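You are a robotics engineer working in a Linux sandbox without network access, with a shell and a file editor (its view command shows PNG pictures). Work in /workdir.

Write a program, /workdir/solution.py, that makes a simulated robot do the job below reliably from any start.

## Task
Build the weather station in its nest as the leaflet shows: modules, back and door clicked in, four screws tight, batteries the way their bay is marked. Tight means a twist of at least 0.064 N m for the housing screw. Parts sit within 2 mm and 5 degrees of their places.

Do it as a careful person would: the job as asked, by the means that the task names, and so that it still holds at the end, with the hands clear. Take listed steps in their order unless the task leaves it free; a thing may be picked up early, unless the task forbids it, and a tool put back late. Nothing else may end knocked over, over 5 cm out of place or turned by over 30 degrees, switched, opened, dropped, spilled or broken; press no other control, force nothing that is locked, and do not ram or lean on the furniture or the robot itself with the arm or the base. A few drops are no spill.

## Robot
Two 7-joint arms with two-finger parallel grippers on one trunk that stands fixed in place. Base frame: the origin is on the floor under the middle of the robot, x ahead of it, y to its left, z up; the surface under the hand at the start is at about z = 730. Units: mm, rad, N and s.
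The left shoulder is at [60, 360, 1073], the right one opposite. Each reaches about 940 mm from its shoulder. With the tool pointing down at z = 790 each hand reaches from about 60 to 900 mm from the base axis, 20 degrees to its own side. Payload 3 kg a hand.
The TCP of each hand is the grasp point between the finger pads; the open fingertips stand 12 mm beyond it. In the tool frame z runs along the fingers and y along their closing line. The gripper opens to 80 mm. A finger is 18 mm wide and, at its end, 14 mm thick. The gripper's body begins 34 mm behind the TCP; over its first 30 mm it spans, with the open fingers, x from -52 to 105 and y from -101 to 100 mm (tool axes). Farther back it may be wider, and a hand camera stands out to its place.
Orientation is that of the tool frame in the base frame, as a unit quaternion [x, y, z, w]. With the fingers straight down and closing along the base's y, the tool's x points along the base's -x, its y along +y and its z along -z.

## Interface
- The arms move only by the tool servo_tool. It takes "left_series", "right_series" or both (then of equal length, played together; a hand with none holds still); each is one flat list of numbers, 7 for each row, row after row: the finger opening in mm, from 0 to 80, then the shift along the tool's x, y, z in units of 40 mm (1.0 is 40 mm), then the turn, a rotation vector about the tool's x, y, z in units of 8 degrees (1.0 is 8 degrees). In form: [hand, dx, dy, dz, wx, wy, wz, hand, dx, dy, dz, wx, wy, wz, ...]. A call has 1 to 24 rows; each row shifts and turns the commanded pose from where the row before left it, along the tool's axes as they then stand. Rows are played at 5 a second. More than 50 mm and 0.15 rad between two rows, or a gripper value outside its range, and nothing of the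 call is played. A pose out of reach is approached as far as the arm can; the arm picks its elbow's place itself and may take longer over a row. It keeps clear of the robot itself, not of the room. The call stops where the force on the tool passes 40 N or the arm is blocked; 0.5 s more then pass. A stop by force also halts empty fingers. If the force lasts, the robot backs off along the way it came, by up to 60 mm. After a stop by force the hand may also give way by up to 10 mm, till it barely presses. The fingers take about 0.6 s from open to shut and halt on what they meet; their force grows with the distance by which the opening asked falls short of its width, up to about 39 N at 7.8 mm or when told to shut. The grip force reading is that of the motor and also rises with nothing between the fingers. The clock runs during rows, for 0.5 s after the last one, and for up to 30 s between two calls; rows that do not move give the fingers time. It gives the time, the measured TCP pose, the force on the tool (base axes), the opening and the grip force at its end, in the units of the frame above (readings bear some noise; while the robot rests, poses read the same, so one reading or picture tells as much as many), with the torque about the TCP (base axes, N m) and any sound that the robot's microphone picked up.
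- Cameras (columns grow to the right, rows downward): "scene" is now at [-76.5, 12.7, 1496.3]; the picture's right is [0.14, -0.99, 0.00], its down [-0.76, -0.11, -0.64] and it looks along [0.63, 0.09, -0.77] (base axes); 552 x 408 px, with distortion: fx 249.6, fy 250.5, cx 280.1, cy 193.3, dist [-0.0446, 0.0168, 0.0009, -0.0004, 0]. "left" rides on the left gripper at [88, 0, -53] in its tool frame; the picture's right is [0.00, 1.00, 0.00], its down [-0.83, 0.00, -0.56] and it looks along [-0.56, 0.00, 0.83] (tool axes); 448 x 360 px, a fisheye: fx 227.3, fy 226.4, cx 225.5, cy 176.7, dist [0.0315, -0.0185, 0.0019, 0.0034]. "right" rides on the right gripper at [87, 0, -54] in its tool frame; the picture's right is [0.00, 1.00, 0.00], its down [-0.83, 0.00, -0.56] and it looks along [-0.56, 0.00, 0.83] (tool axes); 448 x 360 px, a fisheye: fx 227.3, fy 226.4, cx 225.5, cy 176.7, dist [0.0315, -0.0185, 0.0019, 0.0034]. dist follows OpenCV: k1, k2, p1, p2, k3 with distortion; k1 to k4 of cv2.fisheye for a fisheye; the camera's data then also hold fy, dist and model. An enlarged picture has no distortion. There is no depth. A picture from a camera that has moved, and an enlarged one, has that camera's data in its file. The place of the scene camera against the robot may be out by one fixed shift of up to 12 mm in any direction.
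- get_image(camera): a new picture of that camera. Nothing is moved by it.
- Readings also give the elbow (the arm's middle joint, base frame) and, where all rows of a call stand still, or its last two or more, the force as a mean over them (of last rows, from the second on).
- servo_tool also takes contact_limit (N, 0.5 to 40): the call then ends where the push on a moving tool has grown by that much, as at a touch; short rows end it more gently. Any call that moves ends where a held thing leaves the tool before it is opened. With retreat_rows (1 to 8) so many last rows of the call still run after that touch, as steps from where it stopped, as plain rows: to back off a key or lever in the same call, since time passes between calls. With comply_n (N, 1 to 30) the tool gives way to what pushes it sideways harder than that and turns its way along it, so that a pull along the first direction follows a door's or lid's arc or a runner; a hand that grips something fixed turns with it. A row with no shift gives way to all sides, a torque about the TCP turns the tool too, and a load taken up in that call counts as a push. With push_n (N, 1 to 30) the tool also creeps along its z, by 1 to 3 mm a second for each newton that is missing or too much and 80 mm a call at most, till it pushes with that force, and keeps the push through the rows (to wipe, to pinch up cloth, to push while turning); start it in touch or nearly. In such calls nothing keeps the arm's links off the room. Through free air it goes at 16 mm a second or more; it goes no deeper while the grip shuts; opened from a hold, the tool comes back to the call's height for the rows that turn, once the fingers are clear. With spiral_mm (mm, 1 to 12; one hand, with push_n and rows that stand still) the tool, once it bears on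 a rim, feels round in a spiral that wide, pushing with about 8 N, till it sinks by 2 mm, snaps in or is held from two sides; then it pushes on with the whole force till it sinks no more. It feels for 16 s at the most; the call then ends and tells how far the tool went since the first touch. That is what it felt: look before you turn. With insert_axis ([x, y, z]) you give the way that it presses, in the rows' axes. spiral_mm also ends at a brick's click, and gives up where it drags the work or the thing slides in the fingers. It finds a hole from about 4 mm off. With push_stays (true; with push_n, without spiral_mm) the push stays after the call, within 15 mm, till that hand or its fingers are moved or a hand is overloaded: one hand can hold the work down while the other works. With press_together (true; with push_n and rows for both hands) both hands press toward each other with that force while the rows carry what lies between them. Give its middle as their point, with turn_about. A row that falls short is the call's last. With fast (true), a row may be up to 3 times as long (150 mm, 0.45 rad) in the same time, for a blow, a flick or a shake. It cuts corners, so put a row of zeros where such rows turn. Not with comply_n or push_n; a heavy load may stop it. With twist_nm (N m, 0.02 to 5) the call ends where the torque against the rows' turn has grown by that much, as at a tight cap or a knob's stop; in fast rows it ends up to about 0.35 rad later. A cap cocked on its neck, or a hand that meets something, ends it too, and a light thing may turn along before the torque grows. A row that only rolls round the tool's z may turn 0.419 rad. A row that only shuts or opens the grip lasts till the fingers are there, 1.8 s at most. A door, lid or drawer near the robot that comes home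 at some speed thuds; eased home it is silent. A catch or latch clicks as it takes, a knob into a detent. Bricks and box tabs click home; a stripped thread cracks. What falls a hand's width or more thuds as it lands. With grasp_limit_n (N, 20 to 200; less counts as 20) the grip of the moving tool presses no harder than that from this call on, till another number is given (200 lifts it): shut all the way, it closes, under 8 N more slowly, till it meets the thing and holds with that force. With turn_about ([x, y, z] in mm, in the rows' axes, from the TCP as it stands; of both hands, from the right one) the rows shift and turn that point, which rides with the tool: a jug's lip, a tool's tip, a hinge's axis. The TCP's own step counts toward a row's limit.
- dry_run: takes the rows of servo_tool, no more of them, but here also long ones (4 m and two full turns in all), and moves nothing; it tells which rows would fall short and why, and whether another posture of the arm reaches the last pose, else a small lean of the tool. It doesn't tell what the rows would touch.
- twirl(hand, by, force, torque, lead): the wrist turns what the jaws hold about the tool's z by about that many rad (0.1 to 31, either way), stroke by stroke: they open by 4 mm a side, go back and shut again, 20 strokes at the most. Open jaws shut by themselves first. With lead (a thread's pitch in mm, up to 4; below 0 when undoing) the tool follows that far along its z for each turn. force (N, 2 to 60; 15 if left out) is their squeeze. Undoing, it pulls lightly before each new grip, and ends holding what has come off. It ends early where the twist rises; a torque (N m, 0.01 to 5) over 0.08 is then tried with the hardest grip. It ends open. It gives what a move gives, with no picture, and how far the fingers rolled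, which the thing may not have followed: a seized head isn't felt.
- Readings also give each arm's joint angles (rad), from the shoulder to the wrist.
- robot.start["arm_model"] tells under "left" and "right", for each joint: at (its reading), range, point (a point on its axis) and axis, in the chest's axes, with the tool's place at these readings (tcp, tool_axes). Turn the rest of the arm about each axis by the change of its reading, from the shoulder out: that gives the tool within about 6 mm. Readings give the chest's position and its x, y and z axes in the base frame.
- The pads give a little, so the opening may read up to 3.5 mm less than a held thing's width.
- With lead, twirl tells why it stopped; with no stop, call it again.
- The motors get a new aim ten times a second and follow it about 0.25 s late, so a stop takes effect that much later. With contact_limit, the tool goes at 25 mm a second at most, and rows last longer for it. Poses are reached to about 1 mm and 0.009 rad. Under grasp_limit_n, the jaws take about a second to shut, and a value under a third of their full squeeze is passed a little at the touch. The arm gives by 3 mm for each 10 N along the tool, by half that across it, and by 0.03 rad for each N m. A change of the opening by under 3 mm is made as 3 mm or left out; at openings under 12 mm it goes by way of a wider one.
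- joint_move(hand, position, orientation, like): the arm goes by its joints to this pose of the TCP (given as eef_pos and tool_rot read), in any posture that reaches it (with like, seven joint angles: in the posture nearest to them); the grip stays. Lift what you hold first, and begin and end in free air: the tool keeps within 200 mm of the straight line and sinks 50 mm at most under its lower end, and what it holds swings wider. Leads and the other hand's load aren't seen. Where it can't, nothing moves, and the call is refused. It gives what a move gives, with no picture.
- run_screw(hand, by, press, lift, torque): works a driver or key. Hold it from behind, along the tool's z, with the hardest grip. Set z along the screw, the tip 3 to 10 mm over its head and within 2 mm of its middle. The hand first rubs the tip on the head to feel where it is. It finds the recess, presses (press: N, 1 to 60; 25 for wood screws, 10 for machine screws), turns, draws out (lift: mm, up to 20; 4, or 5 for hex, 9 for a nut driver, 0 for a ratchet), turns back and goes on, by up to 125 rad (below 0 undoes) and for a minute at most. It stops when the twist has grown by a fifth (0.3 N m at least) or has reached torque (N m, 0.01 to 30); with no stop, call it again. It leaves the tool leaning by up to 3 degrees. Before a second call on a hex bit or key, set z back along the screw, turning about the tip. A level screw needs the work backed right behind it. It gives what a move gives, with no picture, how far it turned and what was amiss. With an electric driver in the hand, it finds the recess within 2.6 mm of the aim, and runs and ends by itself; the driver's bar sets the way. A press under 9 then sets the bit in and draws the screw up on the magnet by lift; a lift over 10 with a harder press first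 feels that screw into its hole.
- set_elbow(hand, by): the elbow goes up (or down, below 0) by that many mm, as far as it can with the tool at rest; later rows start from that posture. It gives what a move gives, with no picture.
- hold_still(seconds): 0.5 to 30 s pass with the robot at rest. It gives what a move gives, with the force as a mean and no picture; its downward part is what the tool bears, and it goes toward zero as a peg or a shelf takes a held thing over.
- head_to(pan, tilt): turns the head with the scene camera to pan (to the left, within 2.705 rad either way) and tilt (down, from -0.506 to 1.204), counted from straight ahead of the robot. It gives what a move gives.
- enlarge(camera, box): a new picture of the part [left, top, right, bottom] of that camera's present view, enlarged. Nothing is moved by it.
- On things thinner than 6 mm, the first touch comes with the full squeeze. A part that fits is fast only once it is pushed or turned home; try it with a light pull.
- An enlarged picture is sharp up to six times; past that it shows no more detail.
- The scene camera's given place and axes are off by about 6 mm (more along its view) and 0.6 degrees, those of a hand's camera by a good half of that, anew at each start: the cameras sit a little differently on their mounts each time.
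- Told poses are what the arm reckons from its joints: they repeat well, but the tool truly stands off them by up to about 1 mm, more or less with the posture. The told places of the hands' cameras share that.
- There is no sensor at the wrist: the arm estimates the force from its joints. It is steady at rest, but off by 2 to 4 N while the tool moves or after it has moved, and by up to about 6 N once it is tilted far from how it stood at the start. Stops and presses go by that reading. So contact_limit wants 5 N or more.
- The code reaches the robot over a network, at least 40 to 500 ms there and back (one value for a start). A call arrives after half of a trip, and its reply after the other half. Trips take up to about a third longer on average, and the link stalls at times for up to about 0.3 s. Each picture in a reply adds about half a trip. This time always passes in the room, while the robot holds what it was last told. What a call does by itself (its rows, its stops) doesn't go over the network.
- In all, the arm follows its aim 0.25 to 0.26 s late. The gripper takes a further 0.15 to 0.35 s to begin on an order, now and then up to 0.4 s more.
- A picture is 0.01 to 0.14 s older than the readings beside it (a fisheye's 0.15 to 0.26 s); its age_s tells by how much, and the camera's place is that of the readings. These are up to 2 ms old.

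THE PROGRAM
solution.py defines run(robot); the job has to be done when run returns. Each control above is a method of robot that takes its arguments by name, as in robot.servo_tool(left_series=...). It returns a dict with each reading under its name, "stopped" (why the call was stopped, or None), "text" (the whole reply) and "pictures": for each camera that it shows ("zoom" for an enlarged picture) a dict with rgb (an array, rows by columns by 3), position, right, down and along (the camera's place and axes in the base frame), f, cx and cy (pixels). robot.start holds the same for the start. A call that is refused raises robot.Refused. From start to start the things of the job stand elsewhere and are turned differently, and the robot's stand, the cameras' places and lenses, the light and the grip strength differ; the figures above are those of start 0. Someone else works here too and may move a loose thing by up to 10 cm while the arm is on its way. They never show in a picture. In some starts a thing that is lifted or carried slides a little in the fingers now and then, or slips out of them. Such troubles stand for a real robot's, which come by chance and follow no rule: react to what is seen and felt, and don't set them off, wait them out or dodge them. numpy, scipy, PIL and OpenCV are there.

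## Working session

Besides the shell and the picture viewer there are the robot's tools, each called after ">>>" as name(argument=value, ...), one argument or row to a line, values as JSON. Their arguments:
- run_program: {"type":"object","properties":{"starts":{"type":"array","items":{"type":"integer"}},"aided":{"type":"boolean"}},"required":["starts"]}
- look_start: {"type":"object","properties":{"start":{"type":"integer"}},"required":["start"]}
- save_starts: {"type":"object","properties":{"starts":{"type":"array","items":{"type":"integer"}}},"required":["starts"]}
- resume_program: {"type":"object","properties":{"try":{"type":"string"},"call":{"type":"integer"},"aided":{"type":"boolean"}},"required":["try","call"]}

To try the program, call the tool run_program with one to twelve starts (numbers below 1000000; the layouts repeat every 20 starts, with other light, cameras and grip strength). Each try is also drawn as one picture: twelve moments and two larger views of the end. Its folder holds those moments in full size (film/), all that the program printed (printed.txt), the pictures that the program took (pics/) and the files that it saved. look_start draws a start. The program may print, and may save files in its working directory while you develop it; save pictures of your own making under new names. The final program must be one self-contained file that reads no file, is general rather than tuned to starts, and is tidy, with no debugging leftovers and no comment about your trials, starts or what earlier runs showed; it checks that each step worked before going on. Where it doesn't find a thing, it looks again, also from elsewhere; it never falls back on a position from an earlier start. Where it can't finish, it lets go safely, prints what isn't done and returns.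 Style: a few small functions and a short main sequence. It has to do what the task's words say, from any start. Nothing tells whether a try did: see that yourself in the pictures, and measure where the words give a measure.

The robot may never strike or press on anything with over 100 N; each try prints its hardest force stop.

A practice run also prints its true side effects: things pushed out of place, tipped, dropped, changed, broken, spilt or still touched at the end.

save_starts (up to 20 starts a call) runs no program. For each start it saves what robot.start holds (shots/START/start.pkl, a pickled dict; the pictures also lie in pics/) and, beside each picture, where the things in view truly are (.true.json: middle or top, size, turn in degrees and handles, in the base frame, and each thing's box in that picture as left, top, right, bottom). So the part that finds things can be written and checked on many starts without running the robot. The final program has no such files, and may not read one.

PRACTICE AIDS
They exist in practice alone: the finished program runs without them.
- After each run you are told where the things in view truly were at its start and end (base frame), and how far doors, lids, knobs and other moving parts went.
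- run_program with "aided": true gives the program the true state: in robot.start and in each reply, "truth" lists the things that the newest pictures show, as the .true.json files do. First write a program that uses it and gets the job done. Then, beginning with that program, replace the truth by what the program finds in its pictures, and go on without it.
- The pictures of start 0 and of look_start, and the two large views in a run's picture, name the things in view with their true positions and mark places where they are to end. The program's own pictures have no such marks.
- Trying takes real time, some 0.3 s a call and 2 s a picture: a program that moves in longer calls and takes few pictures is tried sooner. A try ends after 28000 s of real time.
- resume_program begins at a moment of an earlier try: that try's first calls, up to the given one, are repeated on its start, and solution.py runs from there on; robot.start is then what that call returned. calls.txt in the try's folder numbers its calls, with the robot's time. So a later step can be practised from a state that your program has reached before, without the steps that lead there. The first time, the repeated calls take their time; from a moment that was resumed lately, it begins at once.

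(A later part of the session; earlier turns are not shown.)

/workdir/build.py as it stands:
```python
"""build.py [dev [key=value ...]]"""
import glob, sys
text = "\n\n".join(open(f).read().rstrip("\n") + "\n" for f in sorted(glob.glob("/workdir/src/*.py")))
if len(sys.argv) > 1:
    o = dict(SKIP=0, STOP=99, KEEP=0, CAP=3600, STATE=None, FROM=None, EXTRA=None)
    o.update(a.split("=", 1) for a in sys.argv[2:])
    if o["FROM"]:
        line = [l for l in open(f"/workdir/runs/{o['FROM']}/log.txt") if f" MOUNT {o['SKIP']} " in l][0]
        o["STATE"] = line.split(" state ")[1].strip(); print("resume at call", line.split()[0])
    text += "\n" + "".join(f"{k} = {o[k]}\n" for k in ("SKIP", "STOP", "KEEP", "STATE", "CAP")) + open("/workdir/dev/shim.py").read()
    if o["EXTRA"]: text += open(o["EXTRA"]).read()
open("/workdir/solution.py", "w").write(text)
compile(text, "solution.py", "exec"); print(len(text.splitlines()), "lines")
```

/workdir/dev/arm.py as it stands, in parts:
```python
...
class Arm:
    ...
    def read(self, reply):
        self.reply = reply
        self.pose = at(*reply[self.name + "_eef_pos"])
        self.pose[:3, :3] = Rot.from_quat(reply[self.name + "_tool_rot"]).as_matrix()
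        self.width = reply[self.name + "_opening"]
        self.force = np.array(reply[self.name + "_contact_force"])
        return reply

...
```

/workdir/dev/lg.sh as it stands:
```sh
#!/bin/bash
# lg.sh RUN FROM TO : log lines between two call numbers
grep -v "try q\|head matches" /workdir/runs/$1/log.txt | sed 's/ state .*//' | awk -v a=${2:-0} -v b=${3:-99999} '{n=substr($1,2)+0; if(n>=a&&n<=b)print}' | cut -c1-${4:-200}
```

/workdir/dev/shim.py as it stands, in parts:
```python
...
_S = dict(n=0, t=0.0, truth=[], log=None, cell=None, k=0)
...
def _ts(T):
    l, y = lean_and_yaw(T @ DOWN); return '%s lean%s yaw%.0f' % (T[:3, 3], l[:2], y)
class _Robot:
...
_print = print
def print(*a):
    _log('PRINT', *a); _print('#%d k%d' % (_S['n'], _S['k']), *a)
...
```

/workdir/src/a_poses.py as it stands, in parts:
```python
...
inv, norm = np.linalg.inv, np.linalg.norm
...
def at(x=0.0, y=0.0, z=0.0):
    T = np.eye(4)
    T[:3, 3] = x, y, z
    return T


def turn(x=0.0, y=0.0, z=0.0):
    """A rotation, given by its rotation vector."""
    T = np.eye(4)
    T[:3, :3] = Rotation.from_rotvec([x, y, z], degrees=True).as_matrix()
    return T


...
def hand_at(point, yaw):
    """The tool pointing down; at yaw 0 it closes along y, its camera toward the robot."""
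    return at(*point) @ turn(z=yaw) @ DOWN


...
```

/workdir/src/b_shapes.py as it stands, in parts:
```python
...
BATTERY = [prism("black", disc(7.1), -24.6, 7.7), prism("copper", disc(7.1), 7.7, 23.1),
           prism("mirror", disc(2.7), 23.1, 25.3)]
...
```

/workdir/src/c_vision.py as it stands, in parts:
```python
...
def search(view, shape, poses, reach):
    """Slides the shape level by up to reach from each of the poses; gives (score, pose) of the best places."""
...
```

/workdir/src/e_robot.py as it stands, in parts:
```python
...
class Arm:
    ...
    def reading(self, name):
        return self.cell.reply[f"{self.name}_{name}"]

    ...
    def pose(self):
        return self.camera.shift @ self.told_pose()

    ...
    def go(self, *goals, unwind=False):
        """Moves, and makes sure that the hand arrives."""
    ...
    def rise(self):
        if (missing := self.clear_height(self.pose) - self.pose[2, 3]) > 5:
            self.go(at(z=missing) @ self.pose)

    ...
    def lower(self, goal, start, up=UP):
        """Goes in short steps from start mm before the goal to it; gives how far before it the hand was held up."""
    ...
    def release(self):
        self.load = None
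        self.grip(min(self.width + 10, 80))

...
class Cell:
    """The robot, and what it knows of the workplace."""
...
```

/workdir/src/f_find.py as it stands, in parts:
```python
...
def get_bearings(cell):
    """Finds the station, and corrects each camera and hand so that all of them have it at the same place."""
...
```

View /workdir/dev/m.png

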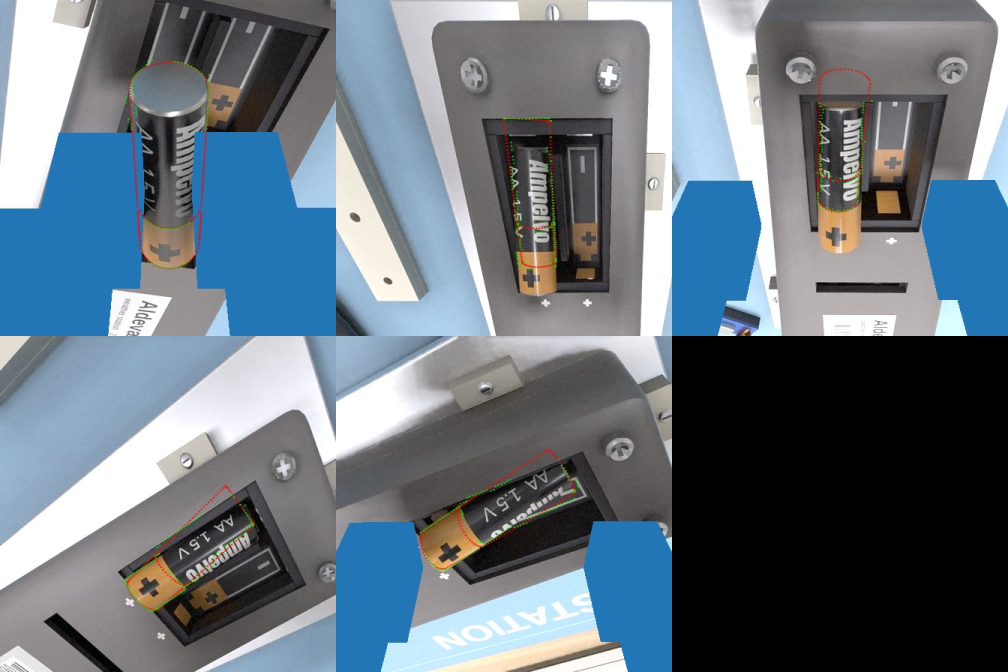

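```bash
cd /workdir && cat > dev/bat.py <<'E'
import re,glob,sys
for d in sorted(glob.glob('/workdir/runs/%s*'%sys.argv[1])):
    try: L=[l.rstrip() for l in open(d+'/log.txt') if 'try q' not in l]
    except: continue
    for i,l in enumerate(L):
        if 'offset_from_seat BATTERY' in l:
            j=i
            while j>0 and 'check_load' not in L[j]: j-=1
            seg=L[j:i+1]
            lows=[s for s in seg if ' lower ' in s]
            sl=[s for s in seg if ' slip ' in s]
            k=j
            while k>0 and 'fit locate' not in L[k]: k-=1
            loc=re.search(r'\] (\[[^\]]*\]) lean.*TRUE d=(\[[^\]]*\])',L[k])
            print(d[-12:], l.split()[0], 'loc',loc and loc.group(2), 'load', re.search(r'TRUE d=(\[[^\]]*\])',sl[-1]).group(1) if sl and 'TRUE' in sl[-1] else '', '|', ' | '.join(re.sub(r'.*left (-?[\d.]+) err (\[[^\]]*\]) \[[^\]]*\] (\[[^\]]*\]) lean(\[[^\]]*\]) yaw(\S*) F (.*)',r'\1 \2 \3 y\5 F\6',s) if n==0 else re.sub(r'.*left (-?[\d.]+) err.*',r'\1',s) for n,s in enumerate(lows)), 'snap' if any('snap' in s for s in seg) else 'NOSNAP', len([s for s in seg if 'servo_tool' in s]), re.search(r'tilt\S+',l).group(0) if 'tilt' in l else '')
E
python3 dev/bat.py 05[2-4]; sed -n 1,98p src/b_shapes.py
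```

```text
053_start211 #1034 loc [-0.1  0.4 -0.3] load [-0.  -0.7  0.5] | 2.5 [-0.1  0.1  2.9] [608.6 139.7 792.4] y-90 F[5.6, 1.2, 1.4] | 5.5 snap 2 tilt53
054_start203 #814 loc [ 1.   0.3 -0.2] load [ 0.6 -1.7  0.3] | 2.1 [-0.1 -0.1  2.2] [609.7  -7.7 792.2] y90 F[-0.4, -2.5, 3.3] | 5.1 snap 2 tilt2
054_start203 #879 loc [ 0.2  0.3 -0.3] load [ 0.6 -1.   0.1] | 2.7 [0.3 0.1 3. ] [628.5  -9.  792.1] y91 F[-1.4, -2.2, 2.9] | 5.3 snap 1 tilt1
054_start207 #903 loc [-0.6 -0.2  0.1] load [ 0.1 -1.6  0.6] | 0.8 [-0.1 -0.2  0.8] [607.5 142.  792.1] y91 F[0.9, 0.4, 1.7] | 5.2 snap 2 tilt7
054_start207 #971 loc [-0.6 -0.3 -0. ] load [-0.1 -1.4  0.8] | 3.3 [-0.1 -0.1  3.4] [626.1 141.3 792.2] y-90 F[-0.6, -1.3, 2.4] | 5.4 snap 2 tilt0
054_start209 #1128 loc [ 0.4 -0.2 -0.2] load [-0.3 -0.   0.3] | 2.4 [0.3 0.  2.7] [559.7  -9.8 792.3] y90 F[-2.0, 0.8, 1.5] | 5.0 snap 2 tilt0
054_start209 #1202 loc [-0.4  0.1 -0.4] load [-0.4  0.2  0.2] | 2.9 [-0.   0.7  3.1] [577.9  -8.6 792.9] y90 F[0.0, 0.7, 3.0] | 11.4 NOSNAP 6 tilt62
054_start209 #1322 loc [ 0.  -0.4 -0.3] load [-0.3 -0.8  0.6] | 2.1 [-0.2 -0.2  2.4] [579.1 -11.8 792.3] y-90 F[-1.2, 2.8, 3.4] | 5.2 snap 2 tilt60
054_start210 #783 loc [-0.7  0.4 -0.1] load [-0.5 -0.2  0.7] | 3.0 [ 0.5 -0.3  3.3] [609.4  -9.4 792. ] y-90 F[-1.9, 2.0, 7.2] | 5.7 snap 2 tilt0
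054_start210 #856 loc [-0.4  0.4 -0.3] load [-0.  -1.2  0. ] | 2.0 [0.2 0.2 2.2] [627.   -7.6 792.4] y90 F[-0.2, -1.0, -0.7] | 1.1 snap 7 tilt3
054_start211 #847 loc [ 0.2 -0.2 -0.2] load [-0.1 -1.2 -0.3] | 2.3 [0.3 0.8 2.5] [609.8 142.8 792.4] y90 F[-0.5, -3.6, 5.4] | 5.6 snap 2 tilt7
054_start211 #953 loc [-0.4 -0.  -0. ] load [ 0.3 -0.4  0.5] | 2.4 [ 0.1 -0.2  2.4] [627.2 142.4 792.3] y-90 F[3.3, 2.4, 0.7] | 5.1 snap 2 tilt30
054_start214 #896 loc [ 0.7 -0.2  0.2] load [0.2 0.  0.1] | 2.3 [ 0.2 -0.1  2.4] [560.7  89.6 792.5] y-90 F[-2.7, 1.2, 7.5] | 11.3 NOSNAP 6 tilt19
054_start216 #937 loc [ 0.3 -0.6  0.4] load [-0.1 -0.9  0.7] | 2.8 [ 0.9 -0.3  3. ] [560.9  37.3 792.6] y90 F[1.2, 0.1, 1.0] | 0.9 snap 1 tilt0
054_start216 #1028 loc [0.5 0.5 0.2] load [ 0.2 -0.3  1. ] | 3.8 [0.6 0.4 4.1] [579.8  39.2 792.6] y90 F[1.5, 0.0, 1.5] | 5.3 snap 2 tilt30
054_start217 #934 loc [ 0.7  1.1 -0.1] load [ 1.6 -0.2 -0.1] | 2.2 [0.8 0.3 2.4] [610.1 192.2 792.4] y90 F[1.3, 1.1, 1.8] | 0.3 snap 7 tilt0
054_start217 #1001 loc [ 0.8  0.7 -0.1] load [ 0.7 -0.3  0.8] | 1.1 [-0.2 -0.1  1. ] [627.3 191.1 792.9] y90 F[-2.1, 1.1, -0.2] | 5.2 snap 1 tilt0
054_start218 #808 loc [-0.  -0.2 -0.1] load [-0.2 -0.4  0.2] | 3.3 [-0.   0.4  3.4] [658.3 190.5 792.4] y-89 F[-1.1, -1.8, 3.5] | 0.3 snap 7 tilt1
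054_start218 #911 loc [-0.2 -0.3  0.1] load [-0.3 -0.6 -0.1] | 2.6 [0.4 1.1 2.8] [675.9 192.4 792.3] y-90 F[0.4, -1.7, 1.0] | 5.4 snap 2 tilt180
054_start219 #950 loc [ 0.2 -0.9 -0.3] load [-0.3 -2.   0.1] | 2.3 [-0.   0.4  2.5] [609.4  42.1 792.3] y90 F[-0.4, 0.8, 1.9] | 5.0 snap 2 tilt0
054_start219 #1018 loc [ 0.3 -0.4 -0. ] load [ 0.6 -0.8  0.9] | 2.5 [-1.2 -0.2  2.8] [626.4  41.3 792.4] y-90 F[0.2, -0.7, 0.5] | 5.5 snap 2 tilt2
# ------------------------------------------------- what things look like
# A shape is a list of convex solids of one colour each. Its frame is the station's (y along
# it toward the battery bay, z up), with the origin in the middle of its underside.

COLOURS = dict(black=(44, 44, 46), grey=(90, 88, 89), white=(213, 215, 216), steel=(144, 146, 147),
               brass=(172, 170, 149), copper=(184, 134, 85), orange=(137, 79, 46), red=(166, 80, 79),
               pink=(230, 173, 189), yellow=(230, 186, 92), green=(48, 100, 63), blue=(54, 77, 144),
               zinc=(112, 118, 130), nickel=(125, 123, 120), cream=(216, 212, 200), mat=(125, 162, 195),
               wood=(218, 190, 152), mirror=(np.nan,) * 3)
SPREADS = dict(black=(0.3, 0.25), white=(0.2, 0.08), nickel=(0.22, 0.1), cream=(0.16, 0.08), mat=(0.4, 0.065),
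               wood=(0.4, 0.065))
BENCH = "mat", "wood", "cream"


@dataclass
class Solid:
    colour: str
    corners: np.ndarray


def prism(colour, outline, *levels):
    return Solid(colour, np.array([(x, y, z) for z in levels for x, y in outline], float))


def lathe(colour, *rings, squareness=2.0):
    """A round solid, or a squarish one, through rings of (radius, z)."""
    section = np.array(disc(1)) / norm(disc(1), squareness, axis=1, keepdims=True)
    return Solid(colour, np.array([(x, y, z) for radius, z in rings for x, y in radius * section]))


def tin(outline, bottom, top):
    """A metal body: its sides mirror what is near, so only its top has a known look."""
    return [prism("mirror", outline, bottom, top), prism("steel", outline, top)]


def rect(width, length, x=0.0, y=0.0):
    return [(x + i * width / 2, y + j * length / 2) for i in (-1, 1) for j in (-1, 1)]


def disc(radius, x=0.0, y=0.0):
    return [(x + radius * np.cos(a), y + radius * np.sin(a)) for a in np.arange(24) * np.pi / 12]


def mirrored(half):
    return [(side * x, y) for x, y in half for side in (-1, 1)]


def socket(colour, width, length, y):
    """The four walls on the board round a module of this size."""
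    walls = [rect(width + 4, 1.5, 0, y + side * (length / 2 + 1.25)) for side in (-1, 1)]
    walls += [rect(1.5, length + 4, side * (width / 2 + 1.25), y) for side in (-1, 1)]
    return [prism(colour, wall, 1.6, 5.3) for wall in walls]


def corners_of(shape):
    return np.vstack([solid.corners for solid in shape])


HOLES = [(-28, -96), (28, -96), (-18, 106), (18, 106)]
CASE = mirrored([(6, -117.4), (17, -116.1), (29, -113.4), (40.5, -109.3), (42.3, -106.3), (29.3, 112.2),
                 (28.2, 116.2), (23, 117.5)])
PANEL = mirrored([(24.9, -76.8), (17.4, 76.8)])

FRONT = ([prism("grey", CASE, 3, 13.7)] + [prism("grey", disc(3.8, *hole), 14, 31.9) for hole in HOLES]
         + [prism("yellow", disc(2.85, *hole), 31.9) for hole in HOLES])
NEST = [prism("white", rect(111, 259), -2.6, 0)] + FRONT
GLASS = [prism("mirror", PANEL, 0, 3), prism("black", PANEL, 3), prism("pink", rect(42.2, 5.2, 0, -71.6), 3),
         prism("white", rect(14.1, 30.1, 0, -35), 3)]
BACKLIGHT = [prism("white", PANEL, 0, 3), prism("yellow", rect(43.8, 6.1, 0, -74.2), 3)]
SPEAKER = [prism("brass", disc(13), 0, 2.8), *tin(disc(7.4), 2.8, 13), prism("black", disc(4.9), 13)]
BOARD = [prism("green", rect(55, 146), 0, 1.6), prism("black", rect(12, 12, 0, 55), 1.6, 2.4),
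         *socket("white", 14, 14, -56), *socket("white", 30, 18, -28.1), *socket("black", 40, 12, 1),
         *tin(rect(18, 18, 0, 26), 1.6, 11.5)]
PRESSURE = [prism("black", rect(13.8, 13.8), 0, 7.8), prism("red", rect(13.8, 13.8), 7.8, 9.3),
            *tin(disc(3), 9.3, 11.5)]
RADIO = [prism("black", rect(29.8, 17.8), 0, 6.2), prism("blue", rect(29.8, 17.8), 6.2, 7.7),
         *tin(rect(11, 10, -6.5), 7.7, 10.8), prism("mirror", rect(6, 17, 9), 7.7, 14)]
KEYS = [prism("orange", rect(39.4, 11.8), 0, 12.6)] + [prism("orange", rect(6, 6, 9.75 * k - 14.6), 12.6, 20.5)
                                                       for k in range(4)]
BACK = [prism("grey", CASE, 0, 22.2), prism("white", rect(34.1, 50.2, 0, -51.9), 24),
        prism("black", rect(39, 59.8, 0, 67), 24)] + [prism("black", disc(2.3, *hole), 24) for hole in HOLES]
SCREW = [lathe("zinc", (1.15, 0), (1.9, 0.9), (1.9, 11.8)), lathe("zinc", (3.5, 11.8), (3.5, 15), (2.8, 16))]
RACKED = [prism("nickel", disc(1.9), 7, 11.8), Solid("nickel", SCREW[1].corners)]
BATTERY = [prism("black", disc(7.1), -24.6, 7.7), prism("copper", disc(7.1), 7.7, 23.1),
           prism("mirror", disc(2.7), 23.1, 25.3)]
DOOR = [prism("grey", rect(37.8, 58.9), 0, 2), prism("grey", rect(2.5, 24), 2, 6)]
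DRIVER = [lathe("black", (0.6, 0), (2.6, 4), (2.6, 14)), prism("steel", disc(2.75), 14, 103),
          lathe("yellow", (11, 103), (12.4, 106), (12.6, 112), (12.3, 126), squareness=2.6),
          lathe("grey", (12.3, 126), (15.5, 145), (15.9, 155), (15.9, 187), squareness=2.6),
          lathe("yellow", (15.9, 187), (15.7, 196), (12.2, 201), (7, 203), squareness=2.6)]


def fingers(opening):
    """What the hand itself hides from its camera, in the tool frame."""
    pads = [rect(19, 16, 0, side * (opening / 2 + 7.5)) for side in (-1, 1)]
    arms = [rect(24, 36, 0, side * (opening / 2 + 23)) for side in (-1, 1)]
    return ([prism("black", pad, -8, 12.5) for pad in pads] + [prism("steel", arm, -34, -6) for arm in arms]
            + [prism("steel", rect(40, 200), -40, -33)])
```

```bash
cd /workdir && sed -n 864,875p runs/054_start214/calls.txt | cut -c1-200; for r in runs/054_start2*; do grep "offset_from_seat BATTERY" $r/log.txt | sed 's/.*\] \(\[[^]]*\]\) lean\(\[[^]]*\]\) yaw\([^ ]*\).*/\1 \2/' | tr '\n' ' '; echo; done
cat > dev/x_bat.py <<'E'
def _tr(arm, tag):
    arm.cell.robot.get_image(camera=arm.name)
    T = [t for t in _S['truth'] if 'copper battery' in t['name']]
    t = min(T, key=lambda t: norm(np.array(t['centre']) - arm.pose[:3, 3]))
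    h = [t for t in _S['truth'] if 'back housing' in t['name']]
    _print(tag, _ts(arm.pose), 'F', arm.reading('contact_force'), 'bat', t['centre'], t['tilt'], t['yaw'], 'back', h and h[0]['centre'])
def run(robot):
    cell = Cell(_Robot(robot)); get_bearings(cell)
    arm = cell.arms[0]; arm.jaws = 0
    for dy in DYS:
        tool = hand_at((560.5, 89.7 + dy, 790.1), -90) @ turn(y=-1.0*0)
        arm.go(at(z=20) @ tool)
        left = arm.lower(tool, 16)
        _tr(arm, 'dy %.1f left %.1f' % (dy, left))
    arm.release(); _tr(arm, 'released')
    arm.rise(); _tr(arm, 'risen')
DYS = [3, 2.5, 2, 1, 0.5, 0]
E
python3 build.py dev SKIP=12 FROM=054_start214 EXTRA=dev/x_bat.py
```

```text
864 1647.7 s enlarge
865 1649.4 s servo_tool
866 1650.6 s servo_tool
867 1651.7 s servo_tool
868 1652.9 s servo_tool
869 1654.1 s servo_tool
870 1655.2 s servo_tool
871 1656.4 s servo_tool
872 1657.5 s servo_tool
873 1659.5 s servo_tool
874 1660.7 s servo_tool
875 1662.0 s servo_tool
[610.   -8.6 770.9] [90.2  2.4] [628.6  -8.6 770.2] [90.3  1. ] 
[608.  141.8 770.1] [90.3  0.9] [627.2 140.7 770.8] [89.5 -1.6] 
[560.1  -9.  769.6] [90.4  1.2] [578.4  -9.1 771.8] [89.4  4.9] [579.2 -10.4 771.6] [90.1 -3.2] 
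[608.5  -8.5 769.8] [89.3  3.2] [626.5  -8.  769.8] [90.2  0.2] 
[608.9 143.  770.6] [90.3  1.8] [628.7 143.5 771.3] [90.4 -2.5] 
[560.4  94.5 773.4] [89.  -3.8] 
[560.   38.  770.4] [90.3  2. ] [578.3  37.5 771.8] [90.3  2.5] 
[609.1 191.7 770. ] [90.6  0.6] [628.3 190.9 770.5] [89.9  1. ] 
[658.  191.3 769.9] [89.4 -1.3] [677.2 190.8 769.5] [89.5  3.1] 
[609.3  41.8 770. ] [90.5  0.5] [629.6  41.4 770.6] [89.8 -3. ] 
resume at call #758
1609 lines
```

>>> resume_program(
  try="054_start214",
  call=864,
  aided=true,
)

```text
start 214: the program ran to its end; ended at 1712 s after 62 calls; force stops 0; side effects: none; picture: runs/055_start214/film.png
truly, at the start (base frame, mm): display glass middle [466.0, 300.0, 747.0], turned -90.0 degrees; backlight panel middle [550.0, 300.0, 747.0], turned -90.0 degrees; speaker middle [573.0, -335.0, 745.0], turned -90.0 degrees; main board middle [668.0, -245.0, 752.0], turned -90.0 degrees; key block middle [573.0, -275.0, 749.0], turned -90.0 degrees; radio module middle [471.0, -149.0, 745.0], turned -119.0 degrees; pressure module middle [403.0, -221.0, 744.0], turned -116.0 degrees; station back housing middle [668.0, 305.0, 750.0], turned -90.0 degrees; housing screw middle [468.0, 151.0, 750.0], turned -90.0 degrees; housing screw middle [491.0, 94.0, 741.0], turned 144.0 degrees; housing screw middle [460.0, -3.0, 741.0], turned -171.0 degrees; housing screw middle [468.0, 49.0, 750.0], turned -90.0 degrees; battery door middle [483.0, -210.0, 749.0], turned -90.0 degrees; black and copper battery middle [370.0, -275.0, 745.0], turned 85.0 degrees; black and copper battery middle [403.0, -361.0, 745.0], turned -13.0 degrees; glass rest middle [508.0, 300.0, 742.0], turned -90.0 degrees
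truly, at the end (base frame, mm): display glass middle [466.0, 300.0, 747.0], turned -90.0 degrees; backlight panel middle [550.0, 300.0, 747.0], turned -90.0 degrees; speaker middle [573.0, -335.0, 745.0], turned -90.0 degrees; main board middle [668.0, -245.0, 752.0], turned -90.0 degrees; key block middle [573.0, -275.0, 749.0], turned -90.0 degrees; radio module middle [484.0, -106.0, 745.0], turned -128.0 degrees; pressure module middle [403.0, -221.0, 744.0], turned -116.0 degrees; station back housing middle [569.0, 24.0, 768.0], turned -90.0 degrees; housing screw middle [541.0, -72.0, 776.0], turned -95.0 degrees; housing screw middle [597.0, -72.0, 776.0], turned 105.0 degrees; housing screw middle [587.0, 130.0, 776.0], turned 80.0 degrees; housing screw middle [551.0, 130.0, 776.0], turned -100.0 degrees; battery door middle [483.0, -210.0, 749.0], turned -90.0 degrees; black and copper battery middle [370.0, -275.0, 745.0], turned 85.0 degrees; black and copper battery middle [560.0, 91.0, 776.0], turned -90.0 degrees; station front housing middle [569.0, 24.0, 761.0], turned -90.0 degrees
dy 3.0 left 2.1 [560.7  92.3 792.3] lean[-0.2 -0.1] yaw-90 F [-2.6, 0.2, 6.2] bat [560.0, 92.0, 783.0] 5 -90.0 back [570.0, 24.0, 768.0]
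dy 2.5 left 2.1 [560.7  91.7 792.3] lean[-0.2 -0.1] yaw-90 F [-1.0, 1.4, 1.9] bat [560.0, 92.0, 783.0] 5 -90.0 back [569.0, 24.0, 768.0]
dy 2.0 left 2.1 [561.   91.5 792.4] lean[ 0.1 -0.4] yaw-90 F [-0.8, 0.3, 2.6] bat [561.0, 92.0, 783.0] 5 -90.0 back [569.0, 24.0, 768.0]
dy 1.0 left 2.0 [560.9  90.5 792.3] lean[0.1 0.2] yaw-90 F [-0.8, 0.1, 2.9] bat [560.0, 91.0, 783.0] 5 -90.0 back [569.0, 24.0, 768.0]
dy 0.5 left 2.0 [560.2  90.5 792.4] lean[-0. -0.] yaw-90 F [0.1, 1.0, 2.5] bat [560.0, 91.0, 783.0] 5 -90.0 back [569.0, 24.0, 768.0]
dy 0.0 left 2.0 [560.8  89.5 792.3] lean[-0.  0.] yaw-90 F [-1.1, 1.4, 2.0] bat [560.0, 90.0, 783.0] 5 -90.0 back [569.0, 24.0, 768.0]
released [560.8  89.5 792.3] lean[-0.  0.] yaw-90 F [-1.2, 1.4, 1.5] bat [560.0, 91.0, 776.0] 7 -90.0 back [569.0, 24.0, 768.0]
risen [560.7  89.5 804.5] lean[-0.  0.] yaw-90 F [0.7, -0.5, 0.9] bat [560.0, 91.0, 776.0] 7 -90.0 back [569.0, 24.0, 768.0]
```

```bash
cd /workdir && dev/lg.sh 054_start210 828 856 200 | tail -12; dev/lg.sh 054_start217 905 934 200 | tail -12;  dev/lg.sh 054_start218 780 808 200 | tail -11; dev/lg.sh 054_start216 915 937 200 | tail -6; dev/lg.sh 054_start209 1170 1260 200
```

```text
#831 1384s   lower right left 2.0 err [0.2 0.2 2.2] [ 0.2 -0.   0.1] [627.   -7.6 792.4] lean[0.4 0.2] yaw90 F [-0.2, -1.0, -0.7]
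#841 1397s     servo_tool right  [625.0, -8.2, 789.8] F [-1.8, 0.3, 3.7] T [0.2, -0.19, 0.11] heard: snap
#841 1397s   lower right left 1.1 err [ 0.4 -0.4  0.3] [-0.2 -0.2  0.3] [625.4  -8.5 789.6] lean[-0.1 -0. ] yaw0 F [-1.8, 0.3, 3.7]
#842 1399s     servo_tool right 8 [624.9, -8.1, 789.1] F [-1.9, -1.0, 8.5] T [0.16, -0.23, 0.12] 
#843 1401s     servo_tool right 14 [625.0, -8.1, 789.0] F [-3.5, -0.6, 14.1] T [0.13, -0.2, 0.1] 
#844 1402s     servo_tool right 20 [625.1, -8.0, 788.9] F [-4.1, -1.6, 21.5] T [0.0, -0.19, 0.13] 
#845 1404s     servo_tool right 25 [625.1, -7.9, 788.9] F [-5.3, -2.0, 23.7] T [-0.03, -0.2, 0.11] 
#846 1406s     servo_tool right 30 [625.1, -7.9, 788.9] F [-5.0, -1.7, 30.6] T [-0.03, -0.2, 0.13] 
#847 1408s     servo_tool right 30 [625.0, -8.0, 788.9] F [-2.1, 0.9, 29.1] T [-0.05, -0.23, 0.1] 
#856 1420s   fit offset_from_seat BATTERY q0.50 moved [-0.3  0.1 -0.5] [0.1 0.  0.2] [626.5  -8.  769.8] lean[90.2  0.2] yaw-0.1 TRUE d=[-0.5 -0.4 -0.2] yaw-90.0 tilt3
#856 1420s MOUNT 14 battery door
#909 1744s   lower right left 2.2 err [0.8 0.3 2.4] [-0.5  0.2  0.3] [610.1 192.2 792.4] lean[-0.9  0.1] yaw90 F [1.3, 1.1, 1.8]
#918 1757s     servo_tool right  [610.2, 191.3, 789.7] F [0.8, 0.7, 5.7] T [-0.15, 0.19, 0.01] heard: snap
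#918 1757s   lower right left 0.3 err [-0.2  0.2  0.3] [ 0.1  0.2 -0.4] [611.3 191.7 789.8] lean[0.2 0.1] yaw-0 F [0.8, 0.7, 5.7]
#919 1759s     servo_tool right 8 [610.4, 191.3, 789.4] F [1.2, 0.0, 7.0] T [-0.16, 0.17, 0.0] 
#920 1761s     servo_tool right 14 [610.5, 191.4, 789.3] F [-1.3, -2.8, 13.9] T [-0.23, 0.22, 0.0] 
#921 1763s     servo_tool right 20 [610.7, 191.5, 789.2] F [-2.8, -2.8, 19.6] T [-0.29, 0.27, 0.0] 
#922 1765s     servo_tool right 25 [610.9, 191.7, 789.0] F [-2.8, -4.2, 24.4] T [-0.34, 0.28, 0.01] 
#923 1767s     servo_tool right 30 [610.8, 191.6, 789.0] F [0.4, -2.5, 29.6] T [-0.36, 0.23, -0.01] 
#924 1769s     servo_tool right 30 [610.7, 191.5, 789.0] F [1.0, -0.6, 30.4] T [-0.38, 0.25, -0.03] 
#934 1784s   fit offset_from_seat BATTERY q0.41 moved [-0.4  0.2 -0.5] [ 0.5 -0.   0.3] [609.1 191.7 770. ] lean[90.6  0.6] yaw0.5 TRUE d=[1.1 0.4 0. ] yaw-91.0 tilt0
#934 1784s MOUNT 13 battery
#783 1363s   lower left left 3.3 err [-0.   0.4  3.4] [0.2 0.2 0.1] [658.3 190.5 792.4] lean[0.9 0.4] yaw-89 F [-1.1, -1.8, 3.5]
#792 1376s     servo_tool left  [660.5, 190.0, 788.9] F [-1.1, -0.3, 4.4] T [0.05, 0.18, 0.15] heard: snap
#792 1376s   lower left left 0.3 err [-0.  -0.2  0.3] [ 0.3 -0.2  0.1] [660.5 190.  789.7] lean[0.3 0. ] yaw0 F [-1.1, -0.3, 4.4]
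#793 1378s     servo_tool left 8 [660.9, 190.1, 788.6] F [-3.3, -1.0, 7.9] T [0.0, 0.2, 0.1] 
#794 1380s     servo_tool left 14 [660.9, 190.0, 788.4] F [-1.6, 0.9, 12.9] T [-0.03, 0.19, 0.11] 
#795 1382s     servo_tool left 20 [661.0, 190.1, 788.4] F [-1.8, -0.3, 20.2] T [0.01, 0.23, 0.07] 
#796 1384s     servo_tool left 25 [661.1, 189.9, 788.4] F [-3.8, 0.4, 24.5] T [0.0, 0.25, 0.12] 
#797 1385s     servo_tool left 30 [661.0, 189.9, 788.4] F [-0.4, 0.5, 28.9] T [0.01, 0.21, 0.12] 
#798 1387s     servo_tool left 30 [661.0, 189.8, 788.4] F [-0.3, 0.5, 28.8] T [0.03, 0.22, 0.12] 
#808 1401s   fit offset_from_seat BATTERY q0.53 moved [-0.5  1.1 -0.5] [-0.6  0.1 -1.2] [658.  191.3 769.9] lean[89.4 -1.3] yaw-1.1 TRUE d=[-0.  -1.1 -0.1] yaw-89.0 tilt1
#808 1401s MOUNT 13 battery
#921 1529s   lower right left 2.8 err [ 0.9 -0.3  3. ] [-0.5 -0.4 -0.1] [560.9  37.3 792.6] lean[-0.4 -0.2] yaw90 F [1.2, 0.1, 1.0]
#930 1540s   lower right left 0.9 err [-0.2 -0.2  0.9] [-0.2 -0.3  0.1] [561.9  37.7 790.9] lean[-0.1 -0.1] yaw0 F [1.0, -1.1, 6.3]
#931 1542s     servo_tool right 8 [561.2, 37.8, 788.7] F [0.5, -1.3, 7.8] T [-0.05, 0.17, -0.1] heard: snap
#937 1550s   fit offset_from_seat BATTERY q0.43 moved [-0.   0.2 -0.6] [0.2 0.  1.2] [560.   38.  770.4] lean[90.3  2. ] yaw1.1 TRUE d=[ 0.  -0.3  0.4] yaw-90.0 tilt0
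#937 1550s MOUNT 13 battery
#1177 1969s   lower right left 2.9 err [-0.   0.7  3.1] [-0.2  0.2 -0.3] [577.9  -8.6 792.9] lean[-0.1  0.2] yaw90 F [0.0, 0.7, 3.0]
#1184 1979s   lower right left 11.4 err [-0.1  0.4 11.5] [-0.  -0.3  0.1] [576.2  -9.1 801.1] lean[ 0.3 -0.2] yaw0 F [-1.6, 0.9, 0.1]
#1185 1980s     servo_tool right 8 [577.6, -8.2, 800.7] F [-2.0, 1.0, 9.4] T [-0.05, -0.12, -0.23] 
#1186 1982s     servo_tool right 14 [577.5, -8.2, 800.6] F [-1.2, 0.5, 13.1] T [-0.09, -0.11, -0.21] 
#1187 1984s     servo_tool right 20 [577.7, -8.2, 800.5] F [-2.5, 1.0, 18.6] T [-0.17, -0.11, -0.23] 
#1188 1986s     servo_tool right 25 [577.6, -8.0, 800.3] F [-2.0, -0.4, 24.3] T [-0.25, -0.12, -0.2] 
#1189 1988s     servo_tool right 30 [577.5, -8.0, 800.2] F [-1.2, 0.4, 29.2] T [-0.41, -0.18, -0.18] 
#1190 1989s     servo_tool right 30 [577.2, -8.1, 800.2] F [0.3, 1.9, 30.3] T [-0.41, -0.2, -0.17] 
#1202 2005s   fit offset_from_seat BATTERY q0.32 moved [0.2 0.3 1.2] [-0.8 -0.1  2.7] [578.4  -9.1 771.8] lean[89.4  4.9] yaw3.1 TRUE d=[ 0.5  3.6 -6.2] yaw-89.0 tilt62
#1202 2005s PRINT Trying again: the battery is not home.
#1202 2005s MOUNT 13 battery
#1204 2008s   hand matches 0.28[575. -12.] 0.25[581.  -6.] 0.18[600.  -2.] 0.16[583. -42.]
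#1208 2013s   identify right BATTERY s1.00 q0.81 [577.2 -13.4 778.3] lean[74.5  6.7] yaw4.8 TRUE d=[-0.8 -0.7  0.4] yaw-89.0 tilt62
#1208 2013s   identify right BATTERY s0.28 q0.60 [574.7 -10.  790.3] lean[87.5 -0.5] yaw-0.7 TRUE d=[-3.3  2.6 12.3] yaw-89.0 tilt62
#1208 2013s   identify right BATTERY s0.25 q0.64 [579.2  -8.4 775. ] lean[68.3 -4.4] yaw-3.6 TRUE d=[ 1.2  4.3 -2.8] yaw-89.0 tilt62
#1210 2020s  TAKE battery shift right pitch 0 placer None twist 16 stretch 542 open 23
#1215 2028s   fit take BATTERY q0.43 moved [-1.4 -0.6  1.1] [-1.2  0.2  2.4] [575.8 -14.  779.4] lean[73.   9.8] yaw7.0 TRUE d=[-2.2 -1.3  1.5] yaw-89.0 tilt62
#1226 2039s   lower right left 13.2 err [ 0.9 -0.1 13.4] [ 0.2 -0.1  0.1] [576.7 -14.7 792.6] lean[ 0.2 -0.1] yaw98 F [-1.6, 1.1, 0.5]
#1227 2041s   gripped right battery shift w 11.8 slip [ 0.9 -0.  15.7] [ 0.   1.4 -0. ]
#1228 2042s     servo_tool right  [576.9, -14.3, 800.5] F [-2.0, 0.5, 5.4] T [-0.26, -0.1, -0.1] stops so far: 1, the hardest at 40 N | stopped in row 2 (right hand): the force on the tool passed its 
#1228 2042s PRINT Trying again: the right hand was stopped: stopped in row 2 (right hand): the force on the tool passed its limit at 40 N (the readings are from after the stop); the commanded pose is 
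#1229 2043s MOUNT 13 battery
#1231 2047s   hand matches 0.27[575. -13.] 0.24[581.  -7.] 0.21[601.   0.] 0.17[591. -37.]
#1235 2052s   identify right BATTERY s0.00 q0.66 [579.1 -14.3 777.9] lean[73.1  3.8] yaw3.1 TRUE d=[-0.9 -0.6 -0. ] yaw-90.0 tilt62
#1235 2052s   identify right BATTERY s0.27 q0.62 [576.3 -10.7 788.6] lean[94.8  6. ] yaw4.0 TRUE d=[-3.7  3.  10.6] yaw-90.0 tilt62
#1235 2052s   identify right BATTERY s0.24 q0.68 [579.6  -7.1 775. ] lean[73.9  3.3] yaw2.8 TRUE d=[-0.4  6.6 -2.9] yaw-90.0 tilt62
#1237 2058s  TAKE battery shift right pitch 0 placer None twist 13 stretch 548 open 23
#1242 2066s   fit take BATTERY q0.37 moved [-0.2 -3.3 -0.1] [ 0.2 -0.3 -1.6] [579.4 -10.3 774.9] lean[74.1  1.2] yaw1.5 TRUE d=[-0.6  3.3 -3. ] yaw-90.0 tilt62
#1252 2076s   lower right left 17.8 err [ 0.4  0.2 18.1] [ 0.1  0.1 -0.1] [579.8 -10.4 792.4] lean[0.1 0.1] yaw91 F [-1.2, 0.4, 5.7]
#1253 2077s   gripped right battery shift w 12.6 slip [ 0.7 -0.  18.1] [ 0.  -0.1 -0. ]
#1255 2078s   fit check_load BATTERY q0.83 moved [ 0.2 -0.2 -1.3] [-0.1  2.2 -0.5]
#1255 2078s     slip [ 1.3 -0.2 16.8] [-0.1  2.1 -0.5] w 12.6 TRUE d=[-1.   3.1 -1.8] yaw-90.0 tilt62
```

```bash
cd /workdir && python3 - <<'E'
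s=open('dev/x_bat.py').read()
s=s.replace("DYS = [3, 2.5, 2, 1, 0.5, 0]","DYS = []").replace("    arm.release(); _tr","    _tr(arm, 'before'); arm.release(); _tr")
open('dev/x_bat2.py','w').write(s)
E
python3 build.py dev SKIP=12 FROM=054_start214 EXTRA=dev/x_bat2.py
```

```text
resume at call #758
1609 lines
```

>>> resume_program(
  try="054_start214",
  call=872,
  aided=true,
)

```text
start 214: the program ran to its end; ended at 1664 s after 9 calls; force stops 0; side effects: none; picture: runs/056_start214/film.png
truly, at the start (base frame, mm): display glass middle [466.0, 300.0, 747.0], turned -90.0 degrees; backlight panel middle [550.0, 300.0, 747.0], turned -90.0 degrees; speaker middle [573.0, -335.0, 745.0], turned -90.0 degrees; main board middle [668.0, -245.0, 752.0], turned -90.0 degrees; key block middle [573.0, -275.0, 749.0], turned -90.0 degrees; radio module middle [471.0, -149.0, 745.0], turned -119.0 degrees; pressure module middle [403.0, -221.0, 744.0], turned -116.0 degrees; station back housing middle [668.0, 305.0, 750.0], turned -90.0 degrees; housing screw middle [468.0, 151.0, 750.0], turned -90.0 degrees; housing screw middle [491.0, 94.0, 741.0], turned 144.0 degrees; housing screw middle [460.0, -3.0, 741.0], turned -171.0 degrees; housing screw middle [468.0, 49.0, 750.0], turned -90.0 degrees; battery door middle [483.0, -210.0, 749.0], turned -90.0 degrees; black and copper battery middle [370.0, -275.0, 745.0], turned 85.0 degrees; black and copper battery middle [403.0, -361.0, 745.0], turned -13.0 degrees; glass rest middle [508.0, 300.0, 742.0], turned -90.0 degrees
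truly, at the end (base frame, mm): display glass middle [466.0, 300.0, 747.0], turned -90.0 degrees; backlight panel middle [550.0, 300.0, 747.0], turned -90.0 degrees; speaker middle [573.0, -335.0, 745.0], turned -90.0 degrees; main board middle [668.0, -245.0, 752.0], turned -90.0 degrees; key block middle [573.0, -275.0, 749.0], turned -90.0 degrees; radio module middle [484.0, -106.0, 745.0], turned -128.0 degrees; pressure module middle [403.0, -221.0, 744.0], turned -116.0 degrees; station back housing middle [569.0, 24.0, 768.0], turned -90.0 degrees; housing screw middle [541.0, -72.0, 776.0], turned -95.0 degrees; housing screw middle [597.0, -72.0, 776.0], turned 105.0 degrees; housing screw middle [587.0, 130.0, 776.0], turned 80.0 degrees; housing screw middle [551.0, 130.0, 776.0], turned -100.0 degrees; battery door middle [483.0, -210.0, 749.0], turned -90.0 degrees; black and copper battery middle [370.0, -275.0, 745.0], turned 85.0 degrees; black and copper battery middle [560.0, 87.0, 778.0], turned -90.0 degrees; station front housing middle [569.0, 24.0, 761.0], turned -90.0 degrees
before [560.9  89.7 792.3] lean[0.7 0.4] yaw-90 F [-2.6, 1.0, 7.4] bat [560.0, 90.0, 783.0] 5 -90.0 back [569.0, 24.0, 768.0]
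released [561.   89.9 792.3] lean[0.7 0.4] yaw-90 F [-0.4, 0.2, 2.1] bat [560.0, 87.0, 778.0] 19 -90.0 back [569.0, 24.0, 768.0]
risen [560.7  89.7 803.2] lean[0.7 0.4] yaw-90 F [-1.0, 0.0, 0.9] bat [560.0, 87.0, 778.0] 19 -90.0 back [569.0, 24.0, 768.0]
```

```bash
ls /workdir/runs/056_start214/pics | tail -5
```

```text
945_left.png
947_left.json
947_left.png
949_left.json
949_left.png
```

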